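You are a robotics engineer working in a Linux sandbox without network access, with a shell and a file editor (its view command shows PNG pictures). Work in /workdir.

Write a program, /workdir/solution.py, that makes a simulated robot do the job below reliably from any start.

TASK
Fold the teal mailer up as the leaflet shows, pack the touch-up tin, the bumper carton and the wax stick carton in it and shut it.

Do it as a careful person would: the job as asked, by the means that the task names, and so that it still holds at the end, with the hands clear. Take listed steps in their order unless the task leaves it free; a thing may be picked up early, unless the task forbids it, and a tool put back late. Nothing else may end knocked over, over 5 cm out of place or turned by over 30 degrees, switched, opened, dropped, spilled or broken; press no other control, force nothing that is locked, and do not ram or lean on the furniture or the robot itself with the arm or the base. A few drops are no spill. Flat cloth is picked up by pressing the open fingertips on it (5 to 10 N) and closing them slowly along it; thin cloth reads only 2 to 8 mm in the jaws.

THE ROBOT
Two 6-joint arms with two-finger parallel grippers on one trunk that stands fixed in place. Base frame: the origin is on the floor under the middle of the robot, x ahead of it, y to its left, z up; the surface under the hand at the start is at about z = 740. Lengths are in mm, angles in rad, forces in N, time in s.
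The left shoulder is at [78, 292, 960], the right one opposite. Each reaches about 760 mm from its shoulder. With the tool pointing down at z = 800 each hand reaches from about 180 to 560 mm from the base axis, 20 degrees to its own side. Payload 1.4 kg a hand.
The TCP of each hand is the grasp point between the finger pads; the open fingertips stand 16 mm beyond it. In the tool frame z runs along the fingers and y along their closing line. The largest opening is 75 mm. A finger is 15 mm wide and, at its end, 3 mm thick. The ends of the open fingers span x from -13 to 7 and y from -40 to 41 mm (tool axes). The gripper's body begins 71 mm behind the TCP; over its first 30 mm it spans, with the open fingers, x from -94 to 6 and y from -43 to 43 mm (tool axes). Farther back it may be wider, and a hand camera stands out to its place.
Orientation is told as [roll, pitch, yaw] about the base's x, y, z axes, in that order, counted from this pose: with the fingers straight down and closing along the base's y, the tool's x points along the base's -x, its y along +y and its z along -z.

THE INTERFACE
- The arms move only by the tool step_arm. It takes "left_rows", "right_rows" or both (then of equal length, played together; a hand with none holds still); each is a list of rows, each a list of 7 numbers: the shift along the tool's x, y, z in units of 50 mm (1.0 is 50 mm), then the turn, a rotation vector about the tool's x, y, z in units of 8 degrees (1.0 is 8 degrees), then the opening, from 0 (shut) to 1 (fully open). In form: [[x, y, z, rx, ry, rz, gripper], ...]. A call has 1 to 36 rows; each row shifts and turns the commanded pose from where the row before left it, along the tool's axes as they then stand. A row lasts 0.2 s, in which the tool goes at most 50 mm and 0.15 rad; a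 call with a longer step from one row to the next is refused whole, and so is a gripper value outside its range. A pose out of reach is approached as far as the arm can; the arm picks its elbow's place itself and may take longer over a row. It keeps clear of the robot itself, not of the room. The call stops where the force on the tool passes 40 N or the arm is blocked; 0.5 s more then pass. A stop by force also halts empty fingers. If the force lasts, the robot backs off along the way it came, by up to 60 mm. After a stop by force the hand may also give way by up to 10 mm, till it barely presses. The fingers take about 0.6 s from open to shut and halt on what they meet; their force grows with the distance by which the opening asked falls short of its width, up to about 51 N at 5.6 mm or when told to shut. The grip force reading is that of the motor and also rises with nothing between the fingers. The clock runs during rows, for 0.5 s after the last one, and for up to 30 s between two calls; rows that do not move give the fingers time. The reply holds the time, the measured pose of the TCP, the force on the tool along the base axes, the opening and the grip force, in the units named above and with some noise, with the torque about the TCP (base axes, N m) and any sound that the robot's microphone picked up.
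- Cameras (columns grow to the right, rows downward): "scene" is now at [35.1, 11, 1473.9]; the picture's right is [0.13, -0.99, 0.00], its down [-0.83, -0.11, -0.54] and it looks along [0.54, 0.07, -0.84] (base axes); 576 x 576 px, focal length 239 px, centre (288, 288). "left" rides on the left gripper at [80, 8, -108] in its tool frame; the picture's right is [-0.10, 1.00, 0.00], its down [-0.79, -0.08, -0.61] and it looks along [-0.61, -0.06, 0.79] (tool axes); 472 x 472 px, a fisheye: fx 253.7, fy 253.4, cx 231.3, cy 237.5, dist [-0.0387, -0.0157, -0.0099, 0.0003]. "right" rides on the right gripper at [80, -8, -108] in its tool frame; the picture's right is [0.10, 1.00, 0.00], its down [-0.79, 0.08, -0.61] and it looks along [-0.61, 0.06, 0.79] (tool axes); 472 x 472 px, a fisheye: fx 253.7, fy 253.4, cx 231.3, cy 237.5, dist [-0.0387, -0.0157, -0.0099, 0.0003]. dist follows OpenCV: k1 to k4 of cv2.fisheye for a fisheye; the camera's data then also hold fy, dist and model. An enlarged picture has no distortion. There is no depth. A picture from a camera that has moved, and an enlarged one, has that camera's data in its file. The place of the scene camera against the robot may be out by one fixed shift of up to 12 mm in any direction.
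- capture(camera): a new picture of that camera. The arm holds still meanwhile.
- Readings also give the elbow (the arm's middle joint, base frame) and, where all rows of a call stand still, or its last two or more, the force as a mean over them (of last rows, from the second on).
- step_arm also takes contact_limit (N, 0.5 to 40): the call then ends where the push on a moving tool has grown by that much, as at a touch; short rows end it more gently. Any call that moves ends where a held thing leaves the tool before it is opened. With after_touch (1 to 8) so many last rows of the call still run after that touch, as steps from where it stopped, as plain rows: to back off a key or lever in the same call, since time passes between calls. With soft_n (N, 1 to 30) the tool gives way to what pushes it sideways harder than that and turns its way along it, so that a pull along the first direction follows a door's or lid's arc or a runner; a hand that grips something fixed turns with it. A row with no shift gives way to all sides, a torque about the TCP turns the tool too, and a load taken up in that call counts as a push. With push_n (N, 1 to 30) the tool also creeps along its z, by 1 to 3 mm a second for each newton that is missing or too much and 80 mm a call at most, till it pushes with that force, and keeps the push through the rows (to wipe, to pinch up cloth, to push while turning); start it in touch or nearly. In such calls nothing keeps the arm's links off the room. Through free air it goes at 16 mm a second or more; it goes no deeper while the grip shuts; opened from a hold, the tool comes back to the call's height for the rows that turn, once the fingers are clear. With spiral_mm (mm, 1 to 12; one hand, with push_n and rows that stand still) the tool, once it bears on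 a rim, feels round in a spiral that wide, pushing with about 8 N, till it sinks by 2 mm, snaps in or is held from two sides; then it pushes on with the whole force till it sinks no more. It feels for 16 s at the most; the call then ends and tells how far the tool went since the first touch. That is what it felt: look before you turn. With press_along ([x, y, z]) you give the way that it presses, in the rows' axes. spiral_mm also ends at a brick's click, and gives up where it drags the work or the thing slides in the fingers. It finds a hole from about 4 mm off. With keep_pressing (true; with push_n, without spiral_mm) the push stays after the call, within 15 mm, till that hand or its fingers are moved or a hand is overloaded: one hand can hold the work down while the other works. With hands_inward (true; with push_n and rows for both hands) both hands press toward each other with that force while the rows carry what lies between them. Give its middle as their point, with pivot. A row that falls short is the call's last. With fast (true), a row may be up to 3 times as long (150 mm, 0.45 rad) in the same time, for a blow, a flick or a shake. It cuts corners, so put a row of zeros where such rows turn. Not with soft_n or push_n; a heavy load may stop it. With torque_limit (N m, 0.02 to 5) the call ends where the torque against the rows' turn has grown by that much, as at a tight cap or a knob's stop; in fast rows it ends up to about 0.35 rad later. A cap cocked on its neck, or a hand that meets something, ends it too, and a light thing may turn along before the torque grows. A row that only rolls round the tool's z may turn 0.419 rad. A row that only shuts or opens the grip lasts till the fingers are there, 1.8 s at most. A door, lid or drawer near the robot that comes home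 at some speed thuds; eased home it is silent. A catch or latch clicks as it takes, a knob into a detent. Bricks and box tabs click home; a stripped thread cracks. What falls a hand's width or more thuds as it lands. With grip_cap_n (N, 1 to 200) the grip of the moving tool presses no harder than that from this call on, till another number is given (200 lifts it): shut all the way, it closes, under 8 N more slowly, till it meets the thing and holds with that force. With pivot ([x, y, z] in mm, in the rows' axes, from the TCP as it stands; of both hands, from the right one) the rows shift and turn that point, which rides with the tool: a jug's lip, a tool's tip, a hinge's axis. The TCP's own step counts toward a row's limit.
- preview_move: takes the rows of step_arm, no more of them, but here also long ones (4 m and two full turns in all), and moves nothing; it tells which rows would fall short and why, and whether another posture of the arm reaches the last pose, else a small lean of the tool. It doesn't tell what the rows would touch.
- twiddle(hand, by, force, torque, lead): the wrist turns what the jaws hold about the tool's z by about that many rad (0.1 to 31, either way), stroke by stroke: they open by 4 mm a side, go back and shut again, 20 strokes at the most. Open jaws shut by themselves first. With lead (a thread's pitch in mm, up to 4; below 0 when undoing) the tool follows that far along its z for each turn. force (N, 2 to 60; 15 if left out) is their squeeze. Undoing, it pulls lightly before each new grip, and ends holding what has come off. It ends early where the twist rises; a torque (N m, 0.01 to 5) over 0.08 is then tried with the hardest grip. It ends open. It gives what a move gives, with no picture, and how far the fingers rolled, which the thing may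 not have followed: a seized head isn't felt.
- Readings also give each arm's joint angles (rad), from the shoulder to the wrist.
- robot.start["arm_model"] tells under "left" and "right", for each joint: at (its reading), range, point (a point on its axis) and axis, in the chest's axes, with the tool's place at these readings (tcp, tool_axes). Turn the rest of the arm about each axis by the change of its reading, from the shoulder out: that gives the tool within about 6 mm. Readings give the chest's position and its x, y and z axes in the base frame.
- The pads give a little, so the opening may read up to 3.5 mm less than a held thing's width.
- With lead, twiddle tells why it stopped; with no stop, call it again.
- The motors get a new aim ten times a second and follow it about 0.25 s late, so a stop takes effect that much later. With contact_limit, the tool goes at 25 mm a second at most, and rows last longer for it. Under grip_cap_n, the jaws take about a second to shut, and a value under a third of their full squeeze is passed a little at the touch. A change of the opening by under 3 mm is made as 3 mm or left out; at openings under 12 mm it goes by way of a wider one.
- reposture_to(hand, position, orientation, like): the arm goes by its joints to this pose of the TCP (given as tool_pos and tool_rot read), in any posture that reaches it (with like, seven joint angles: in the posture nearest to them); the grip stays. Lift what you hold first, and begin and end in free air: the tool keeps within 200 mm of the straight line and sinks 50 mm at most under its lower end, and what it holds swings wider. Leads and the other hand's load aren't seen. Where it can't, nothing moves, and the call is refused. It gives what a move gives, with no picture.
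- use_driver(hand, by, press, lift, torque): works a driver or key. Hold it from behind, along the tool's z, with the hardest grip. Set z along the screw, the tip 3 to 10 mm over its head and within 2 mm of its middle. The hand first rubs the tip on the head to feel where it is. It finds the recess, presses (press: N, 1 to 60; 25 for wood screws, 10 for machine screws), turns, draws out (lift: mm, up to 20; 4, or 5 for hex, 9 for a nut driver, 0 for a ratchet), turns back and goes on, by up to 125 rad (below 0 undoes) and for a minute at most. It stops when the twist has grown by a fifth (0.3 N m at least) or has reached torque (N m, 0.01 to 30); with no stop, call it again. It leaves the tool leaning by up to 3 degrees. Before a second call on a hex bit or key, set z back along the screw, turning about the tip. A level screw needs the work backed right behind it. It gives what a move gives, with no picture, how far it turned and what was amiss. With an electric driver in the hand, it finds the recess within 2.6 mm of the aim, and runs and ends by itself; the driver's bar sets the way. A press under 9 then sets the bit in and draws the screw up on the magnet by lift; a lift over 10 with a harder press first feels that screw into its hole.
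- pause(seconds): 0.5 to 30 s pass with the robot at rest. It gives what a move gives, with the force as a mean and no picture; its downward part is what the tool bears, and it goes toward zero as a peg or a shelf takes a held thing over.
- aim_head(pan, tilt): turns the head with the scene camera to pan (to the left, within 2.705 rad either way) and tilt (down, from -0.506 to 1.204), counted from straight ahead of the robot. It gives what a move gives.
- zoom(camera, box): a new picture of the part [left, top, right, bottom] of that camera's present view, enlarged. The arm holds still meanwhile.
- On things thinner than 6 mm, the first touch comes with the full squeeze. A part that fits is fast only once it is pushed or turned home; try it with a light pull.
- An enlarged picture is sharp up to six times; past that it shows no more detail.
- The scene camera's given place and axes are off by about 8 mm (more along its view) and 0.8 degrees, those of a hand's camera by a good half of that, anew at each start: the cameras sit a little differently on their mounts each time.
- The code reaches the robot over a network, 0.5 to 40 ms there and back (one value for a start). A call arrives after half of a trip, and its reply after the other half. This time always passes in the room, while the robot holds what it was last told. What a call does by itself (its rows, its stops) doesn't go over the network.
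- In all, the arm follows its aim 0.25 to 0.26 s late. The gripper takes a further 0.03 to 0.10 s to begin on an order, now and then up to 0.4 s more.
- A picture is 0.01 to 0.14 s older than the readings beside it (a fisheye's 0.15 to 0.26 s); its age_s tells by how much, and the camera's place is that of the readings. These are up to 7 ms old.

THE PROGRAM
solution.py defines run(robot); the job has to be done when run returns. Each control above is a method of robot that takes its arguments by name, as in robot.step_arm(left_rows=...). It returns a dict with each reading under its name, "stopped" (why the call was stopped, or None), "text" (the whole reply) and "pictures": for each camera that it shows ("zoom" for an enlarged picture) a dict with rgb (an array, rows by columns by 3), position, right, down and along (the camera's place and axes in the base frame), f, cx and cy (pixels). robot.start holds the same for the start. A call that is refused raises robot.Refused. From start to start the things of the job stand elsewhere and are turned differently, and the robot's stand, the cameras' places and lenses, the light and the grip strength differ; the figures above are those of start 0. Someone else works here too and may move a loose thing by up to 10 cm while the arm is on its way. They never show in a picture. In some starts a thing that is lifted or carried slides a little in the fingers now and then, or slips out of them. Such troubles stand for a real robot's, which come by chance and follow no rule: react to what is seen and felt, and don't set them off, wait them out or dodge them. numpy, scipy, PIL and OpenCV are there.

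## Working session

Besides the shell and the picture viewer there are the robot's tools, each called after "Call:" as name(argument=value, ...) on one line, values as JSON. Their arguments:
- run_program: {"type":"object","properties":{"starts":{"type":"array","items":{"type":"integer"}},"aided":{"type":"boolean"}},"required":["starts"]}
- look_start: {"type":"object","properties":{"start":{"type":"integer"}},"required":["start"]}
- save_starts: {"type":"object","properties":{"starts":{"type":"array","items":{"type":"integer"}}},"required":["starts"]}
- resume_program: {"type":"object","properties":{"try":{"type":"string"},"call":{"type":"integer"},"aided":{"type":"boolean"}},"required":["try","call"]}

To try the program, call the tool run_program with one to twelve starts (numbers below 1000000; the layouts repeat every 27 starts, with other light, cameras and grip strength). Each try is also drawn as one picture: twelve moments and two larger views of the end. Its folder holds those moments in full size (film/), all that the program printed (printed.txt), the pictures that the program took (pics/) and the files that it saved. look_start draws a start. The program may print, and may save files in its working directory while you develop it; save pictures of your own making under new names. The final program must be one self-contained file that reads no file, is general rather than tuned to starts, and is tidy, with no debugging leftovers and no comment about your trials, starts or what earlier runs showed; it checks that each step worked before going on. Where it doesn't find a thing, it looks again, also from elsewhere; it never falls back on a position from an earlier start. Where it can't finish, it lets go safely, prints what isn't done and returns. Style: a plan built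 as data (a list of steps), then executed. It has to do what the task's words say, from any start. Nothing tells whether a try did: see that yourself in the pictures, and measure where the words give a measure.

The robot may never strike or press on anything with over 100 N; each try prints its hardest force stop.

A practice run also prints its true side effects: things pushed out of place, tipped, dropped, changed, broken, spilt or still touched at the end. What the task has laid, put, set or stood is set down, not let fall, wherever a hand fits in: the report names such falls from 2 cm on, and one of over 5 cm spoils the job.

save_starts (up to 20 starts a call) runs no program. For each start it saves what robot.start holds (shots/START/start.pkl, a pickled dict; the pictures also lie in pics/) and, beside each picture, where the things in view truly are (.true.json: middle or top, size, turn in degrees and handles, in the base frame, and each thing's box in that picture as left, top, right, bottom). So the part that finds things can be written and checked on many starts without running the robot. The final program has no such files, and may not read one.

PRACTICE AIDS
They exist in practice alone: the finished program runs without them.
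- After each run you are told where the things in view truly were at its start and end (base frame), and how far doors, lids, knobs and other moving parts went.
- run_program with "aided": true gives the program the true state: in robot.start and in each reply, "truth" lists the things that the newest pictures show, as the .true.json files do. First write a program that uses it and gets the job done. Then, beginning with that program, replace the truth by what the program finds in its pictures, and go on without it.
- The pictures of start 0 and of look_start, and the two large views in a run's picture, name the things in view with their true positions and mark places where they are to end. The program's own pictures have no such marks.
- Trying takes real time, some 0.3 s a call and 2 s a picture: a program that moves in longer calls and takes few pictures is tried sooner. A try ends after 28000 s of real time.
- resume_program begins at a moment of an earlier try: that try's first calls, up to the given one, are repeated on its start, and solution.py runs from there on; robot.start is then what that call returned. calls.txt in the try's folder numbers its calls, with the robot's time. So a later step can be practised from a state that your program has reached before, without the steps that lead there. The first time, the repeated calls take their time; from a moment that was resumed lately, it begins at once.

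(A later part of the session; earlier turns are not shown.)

```bash
cd /workdir && cat things.py plan.py e26.py dev.py
```

```text
ASIDE=Way((430,210,210),ori(270,10,60)); SHOULDER={h:A(60,-300*SIDE[h]) for h in HANDS}
OUTLINE=np.array([(*p,0) for _,_,_,P in PANELS.values() for p in P])
def survey(b,turn=0):
    """looks over the table from the head, with both arms out of the way"""
    b.go('both',(ASIDE,Way((330,300,330),ori(270,45,90)))[turn%2],frame=DESK,hold=3); b.n+=1
    u,v=b.head.proj(A(450,0,TABLE)); w=190+30*min(turn,1)
    r=b.robot.zoom(camera='scene',box=[float(np.clip(x,0,576)) for x in(u-w,v-w,u+w,v+w)]); b.truth=r.get('truth',b.truth); items_now(b,'survey')
    return View(r['pictures']['zoom'],[V for a in b.a.values() for V in a.parts().values()])
def locate(b):
    """finds the mailer, the things still to be packed and the leaflet, wherever they are"""
    wanted=[k for k in SIZES if k not in b.packed]; M=None; b.items={}
    for turn in range(3):
        v=survey(b,turn); M=search(v,b.ang,b.M) if M is None else M; b.foot=b.foot or find_leaflet(v)
        b.items.update({k:X for k in wanted if k not in b.items and (X:=find_item(v,k)) is not None})
        if M is not None and len(b.items)==len(wanted): break
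    if M is None: raise Trouble('the mailer is not to be seen')
    b.place(M,15,2); b.foot=b.foot or ap(M,OUTLINE)[:,0].max()+20
    b.go({h:[Way((max(200-SIDE[h]*M[1,3],140),np.clip(M[0,3]-70,260,380),180),ori(320,8,140),1)] for h in HANDS},frame=DESK,hold=3)
    for h in HANDS:
        pic=b.picture(h)
        if not b.a[h].calibrated: b.calibrate(h,pic)
        b.sight(h,'locate',pic=pic,wide=True); b.sight(h,'locate',pic=pic)
    b.edge=b.edge or ap(b.M,OUTLINE)[:,0].min()
    tell(b,f'located {b.M[:2,3]} {yaw_of(b.M):.0f} foot {b.foot}')
def route(b,N):
    """the poses through which the flat blank slides to N without touching the leaflet"""
    n=math.ceil(max(norm(N[:2,3]-b.M[:2,3])/20,abs(wrap(yaw_of(N)-yaw_of(b.M)))/5,2)); poses=[mix(b.M,N,t) for t in np.linspace(0,1,n+1)]
    for X in poses[1:-1]: X[0,3]-=max(ap(X,OUTLINE)[:,0].max()-b.foot+10,0)*(b.ang['back']<20)
    return poses
FLAT_SPOTS=A(*[(u*s,v,0) for s in(1,-1) for u,v in[(u,v) for u in(40,85,130,160,200,225) for v in(-30,0,30)]+[(u,v) for u in(30,70) for v in(-95,90,150,200,260)]+[(120,185),(125,90),(125,-85)]])
SIDE_SPOTS=A(*[(u*s,v,0) for s in(1,-1) for u in(200,220) for v in(-25,0,25)])
def tow_spots(poses,spots,edge):
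    """two points of the card on which the hands can bear all along the way"""
    P=np.array([ap(X,spots)[:,:2] for X in poses]); cost={}
    for h in HANDS:
        r=norm(P-SHOULDER[h],axis=2); cost[h]=np.where(((P[...,0]>edge)&(r<460)&(r>230)).all(0),norm(P-A(370,-150*SIDE[h]),axis=2).max(0),np.inf)
    C=np.where((P[:,:,None,1]-P[:,None,:,1]).min(0)>260,cost['left'][:,None]+cost['right'],np.inf)
    return dict(zip(HANDS,spots[list(np.unravel_index(C.argmin(),C.shape))])) if C.min()<np.inf else None
def drag(b,N,spots):
    """two fingertips bear on the card and slide it over the table"""
    edge=np.clip(b.edge+10,270,315)
    def W(h,X,z,f=None,**k): p=ap(inv(DESK)@X,pts[h]); return Way((p[0]*SIDE[h],p[1],z),ori(315),0,f,**k)
    for leg in range(9):
        if norm(b.M[:2,3]-N[:2,3])<7+leg and abs(wrap(yaw_of(b.M)-yaw_of(N)))<2+leg/2: return
        poses=route(b,N)
        while (pts:=tow_spots(poses,spots,edge)) is None:
            if len(poses)<3: raise Trouble('the hands find no hold on the card')
            poses.pop()
        b.go({h:[W(h,b.M,70),W(h,b.M,35)] for h in HANDS},frame=DESK,hold=2)
        for h in HANDS: b.sight(h,'drag')
        b.go({h:[W(h,b.M,8,step=10),W(h,b.M,2,(0,0,-6),step=3)] for h in HANDS},frame=DESK); ways={h:[] for h in HANDS}; far=0
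        for h in HANDS:
            for X,Y in itertools.pairwise(poses):
                d=(ap(Y,pts[h])-ap(X,pts[h]))@DESK[:3,:3]*A(SIDE[h],1,1); far+=norm(d)/2; ways[h].append(W(h,Y,2,d/max(norm(d),2)*2.5+A(0,0,-6),step=8))
        b.go(ways,frame=DESK,hold=2); pull={h:ways[h][-1].f for h in HANDS}
        for tug in range(4):
            lag={h:(ap(b.a[h].want,TIP)-ap(b.a[h].now,TIP))@DESK[:3,:3]*A(SIDE[h],1,0) for h in HANDS}; log('lag',*lag.values())
            if max(map(norm,lag.values()))<3.5: break
            pull={h:np.clip(pull[h]+.15*lag[h],-6,6) for h in HANDS}; b.go({h:[W(h,Y,2,pull[h])] for h in HANDS},frame=DESK,hold=2)
        b.go({h:[W(h,Y,2,(0,0,-6)),W(h,Y,3),W(h,Y,12),W(h,Y,70)] for h in HANDS},frame=DESK,hold=2); b.M=Y; b.sight('left','dragged',moved=3+far/8,wide=True); b.sight('right','dragged'); tell(b,f'dragged {len(poses)} {pts["left"][:2]} {pts["right"][:2]}')
    raise Trouble('the card does not follow the fingers')
def first_place(b): return flat(max(min(np.clip(b.edge+28,305,328),b.foot-322),285),0,-90)
def work_place(b): return flat(np.clip(b.foot-215,392,408),0,-90)
WORK_ZONE=A(*[(x,y*s) for s in(1,-1) for x,y in((150,385),(440,385),(560,215),(640,110))])
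def intrusion(p,zones): return max(0,*[cv2.pointPolygonTest(cv2.convexHull(Z[:,:2].astype(np.float32)),(float(p[0]),float(p[1])),True)+60 for Z in zones])
def hand_for(b,name): return 'left' if b.items[name][1,3]>(-60 if name=='tin' else 60) else 'right'
def bearing(h,p): return math.atan2(*(p[:2]-SHOULDER[h])[::-1])/D
def facing(p,azimuth): return flat(*p[:2],azimuth-90)
def item_way(z,lean,gap=None,back=0,**k): return Way((0,4-back,z),ori(270,lean,90),None if gap is None else gap/75,**k)
def fits(b,h,F,lean,z=5):
    """whether the hand can come down at F, clear of the robot and of the standing mailer"""
    for up in(z,75):
        P=b.posed(h,item_way(up,lean,back=up/4),F)
        if P is None or b.ang['back']>20 and (np.abs(ap(inv(b.M),P)-A(0,20,150))<A(175,100,180)).all(1).any(): return False
    return True
def grasp_for(b,h,name,leans):
    X=b.items[name]; radial=bearing(h,X[:2,3]); turns=(0,25,-25,50,-50) if name=='tin' else sorted(wrap(yaw_of(X)-radial+A(0,180)),key=abs)
    return next(((F,lean) for lean in leans for t in turns if abs(t)<105 and fits(b,h,F:=facing(X[:2,3],radial+t),lean)),None)
def glance(b,h,name,F,lean,z):
    """looks at a thing from over the place where it was last seen; true if it is still there"""
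    b.go(h,item_way(z,lean,75,z/4),frame=F,hold=3); X=find_item(b.view(h),name,b.items[name]); items_now(b,'glance')
    if X is None: raise Trouble(f'the {name} is gone from its place')
    old,b.items[name]=b.items[name],X; turn=0 if name=='tin' else (yaw_of(X)-yaw_of(F))%180-90
    return flat(*X[:2,3],yaw_of(F)+turn) if norm(X[:2,3]-old[:2,3])<35 and abs(turn)<20 else None
def holding(b,h,name): return abs(b.a[h].gap-SIZES[name][1]+2)<6
def pick(b,h,name,F,lean):
    """takes a thing by its width and lifts it a little; false if it has moved meanwhile"""
    b.go(h,item_way(130,lean,75,50),frame=F,hold=0)
    for z in(75,38):
        if (F:=glance(b,h,name,F,lean,z)) is None: return False
    wide=min(SIZES[name][1]+26,75); b.go(h,item_way(30,lean,wide,step=10),item_way(5,lean,step=8),frame=F,hold=2,trim=1)
    b.go(h,item_way(5,lean,0),frame=F,hold=7,grip_cap_n=25); b.go(h,item_way(45,lean,step=10),frame=F,hold=2); items_now(b,f'picked gap {b.a[h].gap}')
    if not holding(b,h,name): raise Trouble(f'the {name} is not in the fingers')
    return True
def free_spot(b,h,name,zones,lean,z=5):
    """the nearest place on the table that is out of the way and within reach"""
    p=b.items[name][:2,3]; others=[X[:2,3] for k,X in b.items.items() if k!=name]; blank=[ap(b.M,OUTLINE)]
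    def cost(q):
        near=min([norm(p+(q-p)*t-o)*(1 if t==1 else 1.4 if z>10 else 9) for o in others for t in(.25,.5,.75,1)],default=999)
        return norm(q-p)+20*(intrusion(q,zones+blank)+2*max(110-near,0))+(25 if z>10 else 3)*max(norm(q-SHOULDER[h])-(460 if z>10 else 520),0)
    spots=[A(x,-SIDE[h]*y) for x in np.arange(370,min(b.foot-65,600),20) for y in np.arange(260,461,20)]
    return next((F for q in sorted(spots,key=cost) if fits(b,h,F:=facing(q,bearing(h,q)),lean,z)),None)
def shift(b,name,zones):
    """moves a thing to a free place: carried if the fingers can get round it, else slid under a fingertip"""
    h=hand_for(b,name); p=b.items[name][:2,3]; height=SIZES[name][2]
    if grasp:=grasp_for(b,h,name,(30,15,0,42,-15)):
        F,lean=grasp; spot=free_spot(b,h,name,zones,lean); log('carry',name,lean,spot is not None and spot[:2,3])
        if spot is None: raise Trouble(f'there is no free place for the {name}')
        if not pick(b,h,name,F,lean): return
        b.go(h,item_way(45,lean,step=18),item_way(4,lean,step=6),frame=spot,hold=2); wide=min(SIZES[name][1]+20,75)
        if not holding(b,h,name): raise Trouble(f'the {name} slipped from the fingers')
        b.go(h,item_way(4,lean,wide),frame=spot,hold=3,grip_cap_n=200); b.go(h,item_way(40,lean,back=10,step=12),frame=spot,hold=0); b.items[name]=spot@T(rz(90))
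    else:
        F=facing(p,bearing(h,p)); lean=next((a for a in(30,40,48,55) if fits(b,h,F,a,height)),55); spot=free_spot(b,h,name,zones,30,height); log('tow',name,lean,spot is not None and spot[:2,3])
        if spot is None: raise Trouble(f'there is no free place for the {name}')
        b.go(h,item_way(130,lean,75,80),frame=F,hold=0)
        for z in(75,45): glance(b,h,name,F,lean,z); X=b.items[name]; F=facing(X[:2,3],yaw_of(F)+90)
        pull=(spot[:3,3]-F[:3,3])/max(norm(spot[:3,3]-F[:3,3]),1)*2+A(0,0,-6); sided=lambda G:pull@G[:3,:3]*A(SIDE[h],1,1)
        b.go(h,item_way(height+15,lean,16,4),item_way(height+5,lean,back=4,step=5),item_way(height,lean,back=4,f=(0,0,-6),step=2),frame=F,hold=2)
        b.go(h,item_way(height,lean,back=4,f=sided(F)),frame=F,hold=0); b.go(h,item_way(height,30,back=4,f=sided(spot),step=10),item_way(height+1,30,back=4),item_way(height+25,30,back=4),frame=spot); b.items[name]=spot@inv(F)@X; lean=30
    glance(b,h,name,spot,lean,75); b.go(h,item_way(130,lean,back=50),frame=spot,hold=0)
def clear(b,zones):
    """moves whatever lies in these zones out of them; true if anything was moved"""
    for n in range(8):
        name=max(b.items,key=lambda k:intrusion(b.items[k][:2,3],zones),default=None)
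        if name is None or intrusion(b.items[name][:2,3],zones)<15: return n>0
        h=hand_for(b,name); b.go(OTHER[h],ASIDE,frame=DESK,hold=0); shift(b,name,zones+[WORK_ZONE])
    raise Trouble(f'the {name} stays in the way')
def square_up(b):
    if clear(b,[ap(X,OUTLINE) for X in route(b,first_place(b))[1:]]): locate(b)
    drag(b,first_place(b),FLAT_SPOTS)
def make_room(b):
    if clear(b,[WORK_ZONE]): locate(b)
def bring_forward(b): drag(b,work_place(b),SIDE_SPOTS)
PACK_LEAN=31
def box_view(b):
    """looks into the box from the head"""
    u,v=b.head.proj(ap(b.M,(0,0,40))); b.n+=1; r=b.robot.zoom(camera='scene',box=[u-60,v-60,u+60,v+60]); b.truth=r.get('truth',b.truth); items_now(b,'box')
    return View(r['pictures']['zoom'],[V for a in b.a.values() for V in a.parts().values()])
def pack(b,name,u,roll=0):
    """sets a thing down on the floor of the box, u to the side of its middle; the hand rolls away from the side wall"""
    for attempt in range(5):
        if name not in b.items: raise Trouble(f'the {name} is not to be seen')
        h=hand_for(b,name); grasp=grasp_for(b,h,name,(PACK_LEAN,))
        if grasp is None: shift(b,name,[])
        elif pick(b,h,name,*grasp): break
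    else: raise Trouble(f'the {name} cannot be taken')
    u*=SIDE[h]; R=ori(270,PACK_LEAN,90); width=SIZES[name][1]; S=ry(-np.sign(u)*roll)@R; z=6+width/2*math.sin(roll*D)
    def W(up,gap=None,**k): return Way((u-np.sign(u)*up*math.tan(roll*D),7,z+up),S,gap and gap/75,**k)
    b.go(h,Way((215,-20,45),R,step=18),Way((190,-20,100),R),Way((u*.7,0,100),S,step=18),hold=3); b.sight(h,'box'); items_now(b,f'over {b.a[h].gap}')
    if not holding(b,h,name): raise Trouble(f'the {name} slipped from the fingers')
    b.go(h,W(80),W(28,step=10),trim=1); b.go(h,W(0,step=6),hold=2); items_now(b,'down'); b.go(h,W(0,width+9),hold=3,grip_cap_n=200); items_now(b,'set'); tell(b,'set',h)
    b.go(h,W(30,step=10),W(90),READY,hold=2); X=find_item(box_view(b),name,b.M@T(p=(u*SIDE[h],4,0)),60); tell(b,'packed')
    b.packed.add(name); del b.items[name]
def bent(**least): return lambda b:all(b.ang[k.replace('_',' ')]>=x for k,x in least.items())
def always(b): return True
def inside(name): return lambda b:name in b.packed
def ear_hold(h): return (anchor,h,(50,0),ori(0,26,180),30,22,90,75)
LEFT_ROLL=(anchor,'right',(60,-18),ori(0,17,172),0,22,110); RIGHT_ROLL=(anchor,'left',(55,-18),ori(0,17,172),0,22,110); SIDE_HOLD=(anchor,'left',(210,0),ori(270),50)
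EARS={h:ear_hold(OTHER[h]) for h in HANDS}
PLAN=[
 ('find',None,(locate,),always),
 ('drag1',None,(square_up,),always),
 ('room',None,(make_room,),always),
 ('wing',(anchor,'left',(105,186),ori(270,15,90),50),(lift,'right',('wing',),(152.5,186),20,50),always),
 ('raise',(anchor,'left',(60,0),ori(0,27,134),0),(raise_back,'right',104),bent(back=35)),
 ('drag2',None,(bring_forward,),always),
 ('frontup',(anchor,'left',(10,-72),ori(0,24,158),0,20,110),(raise_front,'right',60),bent(front=20)),
 ('back',SIDE_HOLD,(crease_back,'right'),bent(back=78)),
 ('lean',SIDE_HOLD,(lean_lid,'right'),always),
 ('front',(anchor,'left',(174,2),ori(0,35,180),44,26,110),(crease_front,'right'),bent(front=78)),
 ('rbear',EARS['right'],(fold_ear,'right','back'),bent(right_back_ear=70)),
 ('rfear',EARS['right'],(fold_ear,'right','front'),bent(right_front_ear=70)),
 ('lbear',EARS['left'],(fold_ear,'left','back'),bent(left_back_ear=70)),
 ('lfear',EARS['left'],(fold_ear,'left','front'),bent(left_front_ear=70)),
 ('leftlift',LEFT_ROLL,(lift,'left',('outer','top','inner'),(247.5,-5),14,56,-1,24),always),
 ('sback',LEFT_ROLL,(straighten,'left','back',89),always),
 ('sfront',LEFT_ROLL,(straighten,'left','front',90),always),
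 ('leftroll',LEFT_ROLL,(roll_side,'left'),always),
 ('flatten',RIGHT_ROLL,(flatten_wing,'right'),always),
 ('rightlift',RIGHT_ROLL,(lift,'right',('outer','top','inner'),(247.5,-5),14,54,-1,24),always),
 ('rightroll',RIGHT_ROLL,(roll_side,'right'),always),
 ('refind',None,(locate,),always),
 ('tin',None,(pack,'tin',-51,12),inside('tin')),
 ('wax',None,(pack,'wax stick carton',63,12),inside('wax stick carton')),
 ('bumper',None,(pack,'bumper carton',12),inside('bumper carton')),
 ('leftwing',(hold_lid,'right'),(fold_wing,'left'),bent(left_wing=75)),
 ('rightwing',(hold_lid,'left'),(fold_wing,'right'),bent(right_wing=75)),
 ('tuck',(hold_lid,'left'),(bend_tuck,'left'),bent(tuck=30)),
 ('shut',(hold_lid,'left'),(shut_lid,'right'),always),
]
def regroup(b):
    """ends the hold, if there is one, and brings both hands to their sides of the mailer"""
    if b.M is None: return
    if b.held: b.go(OTHER[b.held[1]],READY,hold=0); let_go(b) if b.hold else release_lid(b,b.held[1])
    b.held=None; b.go('both',READY if abs(wrap(yaw_of(b.M)+90))<15 and abs(b.M[1,3])<60 else ASIDE,frame=b.M if abs(wrap(yaw_of(b.M)+90))<15 and abs(b.M[1,3])<60 else DESK,hold=0)
def perform(b,name,hold,work,done):
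    if hold is None or b.held!=name_of(hold):
        if work[0] not in(locate,square_up,make_room) or b.held: regroup(b)
        if hold: hold[0](b,*hold[1:]); b.held=name_of(hold)
    work[0](b,*work[1:])
    if not done(b): raise Trouble('not done: '+name)
def name_of(hold): return (hold[0].__name__,hold[1],*hold[2:3])
def main(robot):
    if FROM: b=load(robot,FROM)
    else:
        b=Bot(robot); b.held=None
        for h in HANDS: b.calibrate(h,robot.start['pictures'][h])
    on=not FROM
    for step in PLAN:
        name=step[0]
        if on:
            log('==',name); perform(b,*step); save(b,name)
            if name==UPTO: break
        on=on or FROM.endswith('/'+name+'.ck')
_log=open('log.txt','w'); _trace=[]
def log(*a): _log.write(' '.join(str(x) for x in a)+'\n'); _log.flush()
def planned(b): pass
def abbr(k): return ''.join(w[0] for w in k.split()) if ' ' in k else k
def truth_of(truth):
    P={t['name']:t for t in truth}; m=P.get('teal mailer')
    return m and flat(*m['centre'][:2],m['yaw']),{short(k):t['now'] for k,t in P.items() if 'now' in t}
def trace(b):
    r=b.r; odd=[k[:110]+':'+str(v)[:150] for k,v in r.items() if not(k.startswith(('left_','right_','chest','head','left joints','right joints','stop')) or k in('text','clock','pictures','truth'))]
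    if r['stopped'] and 'force' in r['stopped']: log(*[(a.F,b.r[h+'_torque'],b.where(h)) for h,a in b.a.items()])
    if r['stopped'] or odd: log('!!',b.n,(r['stopped'] or '').replace('; the commanded pose is now the measured one',''),*odd)
    M,Z=truth_of(b.truth); b.tang=dict(getattr(b,'tang',{}),**Z)
    if M is not None: b.tM=M
    _trace.append(dict(n=b.n,M=getattr(b,'tM',None),ang=dict(b.tang),q={h:(a.q,a.gap,a.c.bias,a.c.shift) for h,a in b.a.items()})); pickle.dump(_trace,open('trace.pkl','wb'))
def tell(b,tag='',*hs):
    M,Z=truth_of(b.truth); m=[t for t in b.truth if t['name']=='teal mailer']
    o=f"m{[int(x) for x in m[0]['centre']]}{m[0]['yaw']:.0f}"+(f" tilt{m[0]['tilt']}" if m[0]['tilt'] else '') if m else ''
    last=getattr(b,'told',{}); b.told=dict(last,**Z)
    log(f'[{b.n}]',tag,o,*[f"{abbr(k)}={x:.0f}" for k,x in sorted(Z.items()) if abs(x-last.get(k,0))>=1],*[f"| {h[0]} {b.where(h)} e{b.miss(h)} g{b.a[h].gap:.0f}" for h in hs])
def overlay(v,G,ang,k=1):
    im=(255*(v.rgb/255)**.75).astype(np.uint8); im[~v.free]=im[~v.free]*.8; im=cv2.resize(im,None,fx=k,fy=k); i,P,q,n,b,X=v.rim(G,ang); d,ok=v.match(q,n,3)
    for p,g,o in zip(q,ok&(abs(d)<1.3),v.open(q)):
        if o: cv2.circle(im,tuple((p*k).astype(int)),1,(255,255,0) if g else (255,0,0),-1)
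    return im
def sighted(b,h,v,r,old,tag):
    a=b.a[h]; im=overlay(v,r['G'],r['ang']); cv2.putText(im,f'{b.n} {h[0]} {tag}',(3,16),0,.55,(255,255,255),1); Image.fromarray(im).save(f'v{b.n:03d}.png')
    Z=truth_of(b.truth)[1]
    pickle.dump(dict(pic=v.cam.pic,pose=v.pose,free=v.free,M=b.M,G=r['G'],ang=r['ang'],tang=dict(getattr(b,'tang',{}),**Z),h=h),open(f'v{b.n:03d}.pkl','wb'))
    log(f'[{b.n}] see',h[0],tag,r['count'],round(r['share'],2),b.where(h)-old,*[f"{abbr(k)}:{b.ang[k]:.0f}/{x:.0f}" for k,x in Z.items() if abs(b.ang[k]-x)>2])
def snap(b,P=(0,0,60),half=220):
    c=b.head; P=ap(b.M,P); u,v=c.proj(P); w=c.f[0]*half/norm(P-c.p); b.n+=1
    Image.fromarray(b.robot.zoom(camera='scene',box=[float(x) for x in(u-w,v-w,u+w,v+w)])['pictures']['zoom']['rgb']).save(f'v{b.n:03d}.png')
def save(b,name):
    d=dict(vars(b),robot=None,head=b.head.pic,sc=None,a={h:dict(vars(a),c=vars(a.c),motor=vars(a.motor)) for h,a in b.a.items()}); pickle.dump(d,open(name+'.ck','wb')); log('SAVED',name,b.n)
def load(robot,path):
    b=Bot.__new__(Bot); d=pickle.load(open(path,'rb')); vars(b).update(d); b.robot=robot; b.a={}
    for h,v in d['a'].items():
        a=Arm.__new__(Arm); vars(a).update(v); a.c=Chain.__new__(Chain); vars(a.c).update(v['c']); a.motor=Chain.__new__(Chain); vars(a.motor).update(v['motor']); b.a[h]=a
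    b.head=Cam(d.get('head') or b.picture('scene'))
    return b
def run(robot):
    try: main(robot)
    except Trouble as e: log('TROUBLE',e)
    except Exception:
        import traceback; log(traceback.format_exc()[-700:])
def begin(robot):
    b=Bot(robot); M=truth_of(b.truth)[0]; b.place(M)
    for h in HANDS: b.calibrate(h,robot.start['pictures'][h])
    for h in HANDS: b.sight(h,'start',pic=robot.start['pictures'][h])
    return b
def tipview(b,h,half=35,P=None):
    a=b.a[h]; c=Cam(b.r.get('pictures',{}).get(h) or b.picture(h)); X=ap(inv(a.mount),a.tip) if P is None else ap(inv(a.now@a.mount)@b.M,P); u,v=c.pix(X); w=c.f[0]*half/norm(X); b.n+=1
    r=b.robot.zoom(camera=h,box=[float(x) for x in(u-w,v-w,u+w,v+w)]); b.truth=r.get('truth',b.truth); im=(255*(r['pictures']['zoom']['rgb']/255)**.7).astype(np.uint8)
    cv2.putText(im,f'{b.n} {h[0]}',(3,24),0,.8,(255,255,255),2); Image.fromarray(im).save(f'v{b.n:03d}.png')
def st(b,h,tag):
    Z=truth_of(b.truth)[1]; log(b.n,tag,[Z.get(h+' '+k) for k in('outer','top','inner','front ear','back ear')],Z.get('front'),Z.get('back'),b.where(h),b.a[h].gap,b.r[h+'_gripper_force'],b.a[h].F)

def found(v,name,X):
    im=v.rgb.copy()
    if X is not None: cv2.polylines(im,[cv2.convexHull(pixels(v,ap(X,solid(name))).astype(np.int32))],True,(0,255,0))
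    found.n=getattr(found,'n',0)+1; Image.fromarray(im).save(f'f{found.n:03d}.png'); pickle.dump((v.cam.pic,v.pose,v.free,name),open(f'f{found.n:03d}.pkl','wb'))
def items_now(b,tag=''): log(f'[{b.n}]',tag,*[f"{t['name'][:3]}{[int(x) for x in t['centre']]}{t['yaw']:.0f}"+(f" tilt{t['tilt']}" if t.get('tilt') else '') for t in b.truth if t['name'][:3] in('tou','bum','wax')])
def final(b):
    M,Z=truth_of(b.truth); log('FINAL',*[f'{abbr(k)}={x:.0f}' for k,x in sorted(Z.items()) if k.split()[-1] in('lid','tuck','wing','top','front','back')])
```

```bash
cd /workdir && cat bot.py base.py
```

```text
class Trouble(Exception): pass
TIP=A(2,0,16)
class Way:
    """a waypoint of the right hand in the mailer's frame (the left hand takes its mirror image)"""
    def __init__(s,p,R,g=None,f=None,tip=TIP,ang=None,step=25):
        s.p,s.R,s.g,s.f,s.tip,s.ang,s.step=A(*p),R,g,f,A(*tip),ang,step
    def of(s,h):
        m=A(SIDE[h],1,1); t=A(1,SIDE[h],1); R=m[:,None]*s.R*t
        return T(R,s.p*m-R@(s.tip*t)),s.tip*t,(A(*s.f)*m if s.f is not None else np.zeros(3))
class Arm:
    K=A(80,80,80,12,10,10)
    def lag(s):
        """how far each joint trails its command, going down and going up"""
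        W,J,P=s.c.fk(s.qd); weight=np.zeros(6)
        for p,kg,n in((ap(W,(-35,0,-110)),1,6),(P[3],.6,3),(P[2],.9,2)): weight[:n]+=kg*9.81e-3*np.sum(np.cross(p-P,A(0,0,-1))*J[3:].T,1)[:n]
        rub=A(8.2,6.7,9.4,13.6,14.7,14.3)+A(0,2.6,2.3,7.7,15.8,0)*np.abs(weight); sag=A(0,.6,.3,3.5,11.4,0)*weight
        return (-rub-sag)/1000,(rub-sag)/1000
    def __init__(s,h,r):
        s.h=h; s.motor=Chain(r['arm_model'][h]); s.c=Chain(r['arm_model'][h]); s.read(r); s.mount=nominal_mount(h); s.calibrated=False
        s.sent=s.now.copy(); s.home=s.qd=s.qc=s.q.copy(); s.off=np.zeros(6); s.g=s.gap/75; s.load=np.zeros(3); s.tip=TIP; s.short=0
    now=property(lambda s:s.c.fk(s.q)[0])
    want=property(lambda s:s.c.fk(s.qd)[0])
    def read(s,r):
        h=s.h; s.F=A(*r[h+'_wrist_force']); s.gap=r[h+'_finger_gap']
        s.q=s.motor.ik(T(rpy(r[h+'_tool_rot']),r[h+'_tool_pos']),np.array(r[h+'_joint angles'])[s.c.keep],clip=False)[0]
    def row(s,g):
        qc=s.qd+s.off
        if s.load.any():
            M,J,_=s.c.fk(s.qd); qc=qc+(J[:3].T@s.load+J[3:].T@np.cross(M[:3,:3]@s.tip,s.load))/1000/s.K
        s.qc=np.clip(qc,s.c.lim[:,0]+.01,s.c.lim[:,1]-.01); s.g=g
        return s.motor.fk(s.qc)[0],g
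    def follow(s,M,g):
        q,e=s.c.ik(M,s.qd,s.tip); d=q-s.qd; s.qd=q; s.short=max(s.short,e)
        lo,hi=s.lag(); s.off=np.where(d>0,np.minimum(s.off+d*8,hi),np.maximum(s.off+d*8,lo))
        return s.row(g)
    def trim(s):
        e=s.qd-s.q; lag=s.off+e; lo,hi=s.lag()
        s.off=np.clip(np.where(e>.0012,np.maximum(lag,hi),np.where(e<-.0012,np.minimum(lag,lo),s.off)),lo*2,hi*2)
        return s.row(s.g)
    def parts(s): return armparts(s.h,s.c,s.q,s.gap)
class Bot:
    def __init__(s,robot):
        s.robot=robot; s.r=robot.start; s.truth=s.r.get('truth',[]); s.a={h:Arm(h,s.r) for h in HANDS}; s.n=0; s.ang={h:0. for h in HINGES}; s.M=None; s.hold=None; s.items={}; s.packed=set(); s.clicks=0; s.foot=s.edge=None; s.head=Cam(s.r['pictures']['scene'])
        s.x=np.zeros(21); s.P=np.diag(np.r_[1,1,.01,np.tile(np.r_[A(.7,1,1,3,3,4)*D,6,4,3],2)]**2)
    def place(s,M,mm=15,deg=3):
        s.M=M; s.P[:3]=0; s.P[:,:3]=0; s.unsure(mm,deg)
    def unsure(s,mm,deg): s.P[:3,:3]+=np.diag(A(mm,mm,deg*D)**2)
    def where(s,h): a=s.a[h]; return ap(inv(s.M)@a.now,a.tip)*A(SIDE[h],1,1)
    def miss(s,h): a=s.a[h]; return s.M[:3,:3].T@(ap(a.now,a.tip)-ap(a.want,a.tip))*A(SIDE[h],1,1)
    def take(s,r):
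        s.n+=1; s.r=r; s.truth=r.get('truth',s.truth); s.clicks=getattr(s,'clicks',0)+str(r.get('heard','')).count('click')
        for a in s.a.values(): a.read(r)
        trace(s)
    def play(s,aims,**how):
        """sends the hands through their lists of commanded poses"""
        n=len(next(iter(aims.values()))); i=0
        while i<n:
            rows={h:[] for h in aims}; at={h:[s.a[h].sent] for h in aims}; index=[]
            while i<n and len(index)<36:
                d={h:inv(at[h][-1])@aims[h][i][0] for h in aims}; k=math.ceil(max(max(norm(x[:3,3])/49,norm(rv(x[:3,:3]))/.148,.1) for x in d.values()))
                for h,x in d.items():
                    t=x[:3,3]/k; w=rv(x[:3,:3])/k; at[h].append(at[h][-1]@T(vr(w),t)); rows[h].append([*map(float,t/50),*map(float,w/(8*D)),float(np.clip(aims[h][i][1],0,1))])
                index.append(i); i+=k==1
            r=s.robot.step_arm(**{h+'_rows':x for h,x in rows.items()},**how); s.take(r); stop=r['stopped']
            short={h:re.search(r'row (\d+):.*?short by ([\d.]+) mm and ([\d.]+) rad',r.get(h+' hand out of reach, approached as far as the arm can','')) for h in aims}
            last=min([int(m[1]) for m in short.values() if m]+[len(index)])
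            for h in aims:
                a=s.a[h]; M,N=at[h][last-1:last+1]; m=short[h]
                if m and int(m[1])==last: d=inv(M)@N; t,w=norm(d[:3,3]),norm(rv(d[:3,:3])); N=mix(M,N,max(1-(float(m[2])/t if t>100*w else float(m[3])/(w+1e-9)),0))
                a.sent=a.motor.fk(a.q)[0] if stop else N
            if stop and 'left the tool' in stop: i=min(index[int(re.search(r'row (\d+)',stop)[1])-1]+1,n-1)
            elif stop or any(short.values()):
                for h in aims: a=s.a[h]; a.qd=a.q.copy(); a.off=a.motor.ik(a.sent,a.q,clip=False)[0]-a.q; a.load=np.zeros(3)
                raise Trouble('a hand was held up')
    def go(s,h,*ways,hold=1,trim=0,frame=None,**how):
        """h: a hand, 'both', or {hand: waypoints}"""
        ways=h if isinstance(h,dict) else {k:ways for k in(HANDS if h=='both' else (h,))}
        rows={k:[] for k in ways}; F=s.M if frame is None else frame
        for i in range(max(map(len,ways.values()))):
            legs={}; n=1
            for k,w in ways.items():
                w=w[min(i,len(w)-1)]; a=s.a[k]; N,tip,f=w.of(k); N=F@N; d=inv(a.want)@N
                n=max(n,math.ceil(norm(ap(d,tip)-tip)/w.step-.01),math.ceil(norm(rv(d[:3,:3]))/D/6-.01)); a.tip=tip
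                legs[k]=(a.want@T(p=tip),N@T(p=tip),a.g,a.g if w.g is None else w.g,a.load,F[:3,:3]@f,dict(s.ang),w.ang or {})
            for j in range(1,n+1):
                t=j/n
                for k,(M,N,g0,g1,f0,f1,a0,a1) in legs.items():
                    a=s.a[k]; a.load=f0+(f1-f0)*t; rows[k].append(a.follow(mix(M,N,t)@T(p=-a.tip),g0+(g1-g0)*t))
                    for c,x in a1.items():
                        c=c if c in a0 else k+' '+c; s.ang[c]=a0[c]+(x-a0[c])*t
                planned(s)
        for k in ways: rows[k]+=[s.a[k].row(s.a[k].g) for _ in range(hold)]
        for k in ways:
            if s.a[k].short>2: log('UNREACH',k,round(s.a[k].short),s.a[k].qd/D)
            s.a[k].short=0
        s.play(rows,**how)
        for i in range(trim):
            bad=[k for k in ways if norm(s.miss(k))>1]
            if not bad: break
            s.play({k:[s.a[k].trim()]*2 for k in bad})
    def wait(s,t): s.take(s.robot.pause(seconds=t))
    def picture(s,h):
        r=s.robot.capture(camera=h); s.n+=1; s.truth=r.get('truth',s.truth); return r['pictures'][h]
    def view(s,h,pic=None):
        a=s.a[h]; own=a.parts()
        return View(pic or s.picture(h),s.a[OTHER[h]].parts().values(),[v for k,v in own.items() if k[0]=='f' and k!='fore' or k in('rail','motor')],a.now@a.mount)
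    def calibrate(s,h,pic):
        E,sharp,miss=find_mount(h,pic,nominal_mount(h))
        if sharp>.25 and miss<1.5: s.a[h].mount=E; s.a[h].calibrated=True
        log('mount',h,E[:3,3],round(sharp,2),round(miss,1))
    def sight(s,h,tag='',moved=1.5,pic=None,wide=False,**loose):
        """looks at the mailer with a hand's camera and corrects its place, its creases and the arm's joint errors"""
        a=s.a[h]; v=s.view(h,pic); L={c:(.5 if abs(x)<1 else 3) for c,x in s.ang.items()}
        for k,x in loose.items(): k=k.replace('_',' '); L[k if k in L else h+' '+k]=x
        s.unsure(moved,moved/3); W,J,_=a.c.fk(a.q); Rt=v.pose[:3,:3].T; own=slice(3,12) if h=='left' else slice(12,21)
        def twist(p): return np.block([[Rt,-Rt@skew(v.pose[:3,3]-p)],[0*Rt,Rt]])
        H=np.zeros((6,21)); H[:,:3]=twist(s.M[:3,3])[:,[0,1,5]]; H[:,own]=-twist(W[:3,3])@np.c_[J,np.eye(6,3)]
        play=twist(ap(W,TIP))*A(1.3,1.3,1.3,.4*D,.4*D,.4*D); S=H@s.P@H.T+play@play.T
        G=inv(v.pose)@s.M; ang=dict(s.ang); r=refine(v,G,ang,L,S); start=None
        if wide and (X:=search(v,ang,s.M,80,15)) is not None:
            t=refine(v,G,ang,L,S,inv(v.pose)@X)
            if t['count']>r['count']: r,start=t,inv(v.pose)@X
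        for c in HINGES:
            if L[c]>3 and r['good'][c]<.7*r['seen'][c]+4:
                span=np.arange(max(s.ang[c]-4*L[c],-3 if s.ang[c]>=0 else -70),min(s.ang[c]+4*L[c],178),2.5); guess=dict(ang,**{c:span[scan(v,r['G'],r['ang'],c,span).argmax()]})
                t=refine(v,G,guess,L,S,start)
                if t['count']>r['count']+3: r,ang=t,guess
        old=s.where(h); r['ok']=r['count']>40 and r['share']>.45
        if r['ok']:
            K=s.P@H.T@inv(S); dx=K@r['x']; s.P=s.P-K@(S-r['C'])@K.T; s.x+=dx; s.M=flat(*(s.M[:2,3]+dx[:2]),yaw_of(s.M)+dx[2]/D)
            for b,x in zip(s.a.values(),dx[3:].reshape(2,9)): b.c.bias=b.c.bias+x[:6]; b.c.shift=b.c.shift+x[6:]
            a.c.shift=s.x[own][6:]; a.c.shift=a.c.shift+ap(s.M@inv(a.mount@r['G']),a.tip)-ap(a.now,a.tip)
            for c in HINGES:
                if L[c]>1 and r['sure'][c]<.7*L[c]: s.ang[c]=r['ang'][c]
        sighted(s,h,v,r,old,tag)
        if not r['ok']: raise Trouble('lost sight of the mailer')
        return r
    def posed(s,h,way,frame):
        """the parts of the arm at a waypoint, or None if it is out of reach or too near the robot's stand"""
        a=s.a[h]; N,tip,_=way.of(h); q,e=a.c.ik(frame@N,a.home,tip); P=np.vstack([V for k,V in armparts(h,a.c,q,75).items() if k!='upper'])
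        return P if e<1 and not((P[:,0]<197)&(P[:,2]<920)).any() else None
import math, re, itertools, pickle, time
import cv2, numpy as np
from PIL import Image
from scipy.linalg import block_diag
from scipy.ndimage import map_coordinates
from scipy.optimize import least_squares
from scipy.spatial.transform import Rotation as Rot
np.set_printoptions(precision=1,suppress=True,linewidth=170,legacy='1.25')
D=np.pi/180; HANDS=('left','right'); SIDE={'left':-1,'right':1}; OTHER={'left':'right','right':'left'}; R0=np.diag([-1.,1.,-1.]); TABLE=740
inv=np.linalg.inv; norm=np.linalg.norm
def A(*x): return np.array(x,float)
def rv(R): return Rot.from_matrix(R).as_rotvec()
def vr(v): return Rot.from_rotvec(v).as_matrix()
def rz(a): return vr(A(0,0,a*D))
def ry(a): return vr(A(0,a*D,0))
def rx(a): return vr(A(a*D,0,0))
def rpy(r): return Rot.from_euler('xyz',r).as_matrix()@R0
def T(R=np.eye(3),p=(0,0,0)):
    M=np.eye(4); M[:3,:3]=R; M[:3,3]=p; return M
def ap(M,P): return np.asarray(P,float)@M[:3,:3].T+M[:3,3]
def mix(M,N,t): return T(M[:3,:3]@vr(t*rv(M[:3,:3].T@N[:3,:3])),M[:3,3]+t*(N[:3,3]-M[:3,3]))
def ori(cam,lean=0,to=0):
    """camera side towards azimuth cam; fingers lean by `lean` so that they point towards azimuth `to`"""
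    return vr(A(np.sin(to*D),-np.cos(to*D),0)*lean*D)@rz(cam-180)@R0
def flat(x,y,yaw): return T(rz(yaw),(x,y,TABLE))
def yaw_of(M): return math.atan2(M[1,0],M[0,0])/D
DESK=flat(0,0,-90)
def skew(a): return np.array([[0,-a[2],a[1]],[a[2],0,-a[0]],[-a[1],a[0],0]])
def wrap(a): return (a+180)%360-180
def level(M): return flat(M[0,3],M[1,3],yaw_of(M))
def cs(a): return A(math.cos(a*D),math.sin(a*D))
def rodr(a,t):
    K=skew(a)
    return np.eye(3)+np.sin(t)*K+(1-np.cos(t))*K@K
class Chain:
    def __init__(s,m,chest=(0,0,960)):
        s.keep=k=[i for i,r in enumerate(m['range']) if r[1]>r[0]]
        s.q0=np.array(m['at'])[k]; s.lim=np.array(m['range'])[k]
        s.pt=np.array(m['point'])[k]+chest; s.ax=np.array(m['axis'])[k]; s.ax/=norm(s.ax,axis=1)[:,None]
        s.tcp=np.array(m['tcp'])+chest; s.R=Rot.from_matrix(np.array(m['tool_axes']).T).as_matrix()
        s.safe=(s.lim[:,0]+A(3,3,27,3,3,3)*D,s.lim[:,1]-3*D); s.bias=np.zeros(6); s.shift=np.zeros(3)
    def fk(s,q):
        R=np.eye(3); t=s.shift; ax=[];P=[]
        for a,p,d in zip(s.ax,s.pt,q+s.bias-s.q0):
            ax.append(R@a); P.append(R@p+t)
            r=rodr(a,d); t=t+R@(p-r@p); R=R@r
        p=R@s.tcp+t; ax=np.array(ax); P=np.array(P)
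        return T(R@s.R,p),np.vstack([np.cross(ax,p-P).T,ax.T]),P
    def ik(s,M,q,tip=(0,0,0),clip=True):
        """joint angles for the pose M; where it is out of reach, the point tip keeps its place and the tool leans"""
        q=np.array(q,float); w=A(1,1,1,40,40,40); lo,hi=s.safe if clip else (q-9,q+9); goal=ap(M,tip); q=np.clip(q,lo,hi)
        for i in range(60):
            N,J,_=s.fk(q); p=ap(N,tip); e=np.r_[goal-p,rv(M[:3,:3]@N[:3,:3].T)]
            J=np.vstack([J[:3]-skew(p-N[:3,3])@J[3:],J[3:]])*w[:,None]; free=np.ones(6,bool)
            for k in range(4):
                F=J*free; d=np.linalg.solve(F.T@F+np.eye(6),F.T@(w*e)); stuck=(q<=lo)&(d<0)|(q>=hi)&(d>0)
                if not stuck.any(): break
                free&=~stuck
            q=np.clip(q+d*min(1,.3/(np.abs(d).max()+1e-12)),lo,hi)
            if np.abs(d).max()<1e-4: break
        return q,norm(e*A(1,1,1,1/D,1/D,1/D))
class Cam:
    def __init__(s,pic):
        s.pic=pic; s.p=np.array(pic['position'],float)
        s.R=Rot.from_matrix(np.array([pic['right'],pic['down'],pic['along']],float).T).as_matrix()
        s.f=np.array([pic['f'],pic.get('fy',pic['f'])]); s.c=np.array([pic['cx'],pic['cy']]); s.k=pic.get('dist')
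    def pix(s,X):
        if s.k is None: return s.c+s.f*X[...,:2]/np.maximum(X[...,2:],1)
        r=norm(X[...,:2],axis=-1,keepdims=True)+1e-9; t=np.arctan2(r,X[...,2:]); k=s.k; t2=np.minimum(t,1.3)**2
        return s.c+s.f*X[...,:2]/r*t*(1+t2*(k[0]+t2*(k[1]+t2*(k[2]+t2*k[3]))))
    def proj(s,P): return s.pix((P-s.p)@s.R)
def boxp(x,y,z): return np.array(list(itertools.product(x,y,z)),float)
def cyl(a,b,r,n=8):
    a=A(*a);b=A(*b);d=(b-a)/norm(b-a);e=np.cross(d,A(.3,.5,.8));e/=norm(e);f=np.cross(d,e)
    return np.array([p+r*(np.cos(t)*e+np.sin(t)*f) for p in(a,b) for t in np.arange(n)*2*np.pi/n])
def handparts(h,gap):
    s=-SIDE[h]; o={}
    for m,n in((1,'f+'),(-1,'f-')):
        sec=[boxp(x,(0,t),(z,)) for x,t,z in(((-2,5),3,16),((-32,6),10,-28),((-62,6),24,-57))]
        for k in(0,1): o[n+str(k)]=(np.vstack(sec[k:k+2])+A(0,gap/2,0))*A(1,m,1)
        o[n+'2']=(boxp((-82,6),(0,24),(-57,-71))+A(0,gap/2,0))*A(1,m,1)
    o['rail']=boxp((-88,5),(-43,43),(-68,-88)); o['motor']=cyl((-43.5,0,-88),(-43.5,0,-190),29); o['lump']=boxp((-94,-65),(-13,13),(-85,-112))
    o['stalk']=cyl((-20,0,-132),(85,8*s,-118),6,4); o['cam']=boxp((-12,12),(-12,12),(-24,0))@ry(-37.7).T+A(80,8*s,-108)
    return o
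def armparts(h,chain,q,gap):
    M,J,P=chain.fk(q); o={k:ap(M,v) for k,v in handparts(h,gap).items()}; ax=J[3:].T; w=ap(M,(-43.5,0,-185))
    e=ax[4]*np.sign((w-P[3])@ax[4]); c=w+M[:3,2]*6
    o['wrist']=cyl(c+e*32,c+e*92,36); o['wrist2']=cyl(w-e*45,w+e*45,25); o['pitch']=cyl(P[3]-ax[3]*33,P[3]+ax[3]*33,33); o['fore']=cyl(P[2],P[3],30); o['upper']=cyl(P[1],P[2],35)
    return o
```

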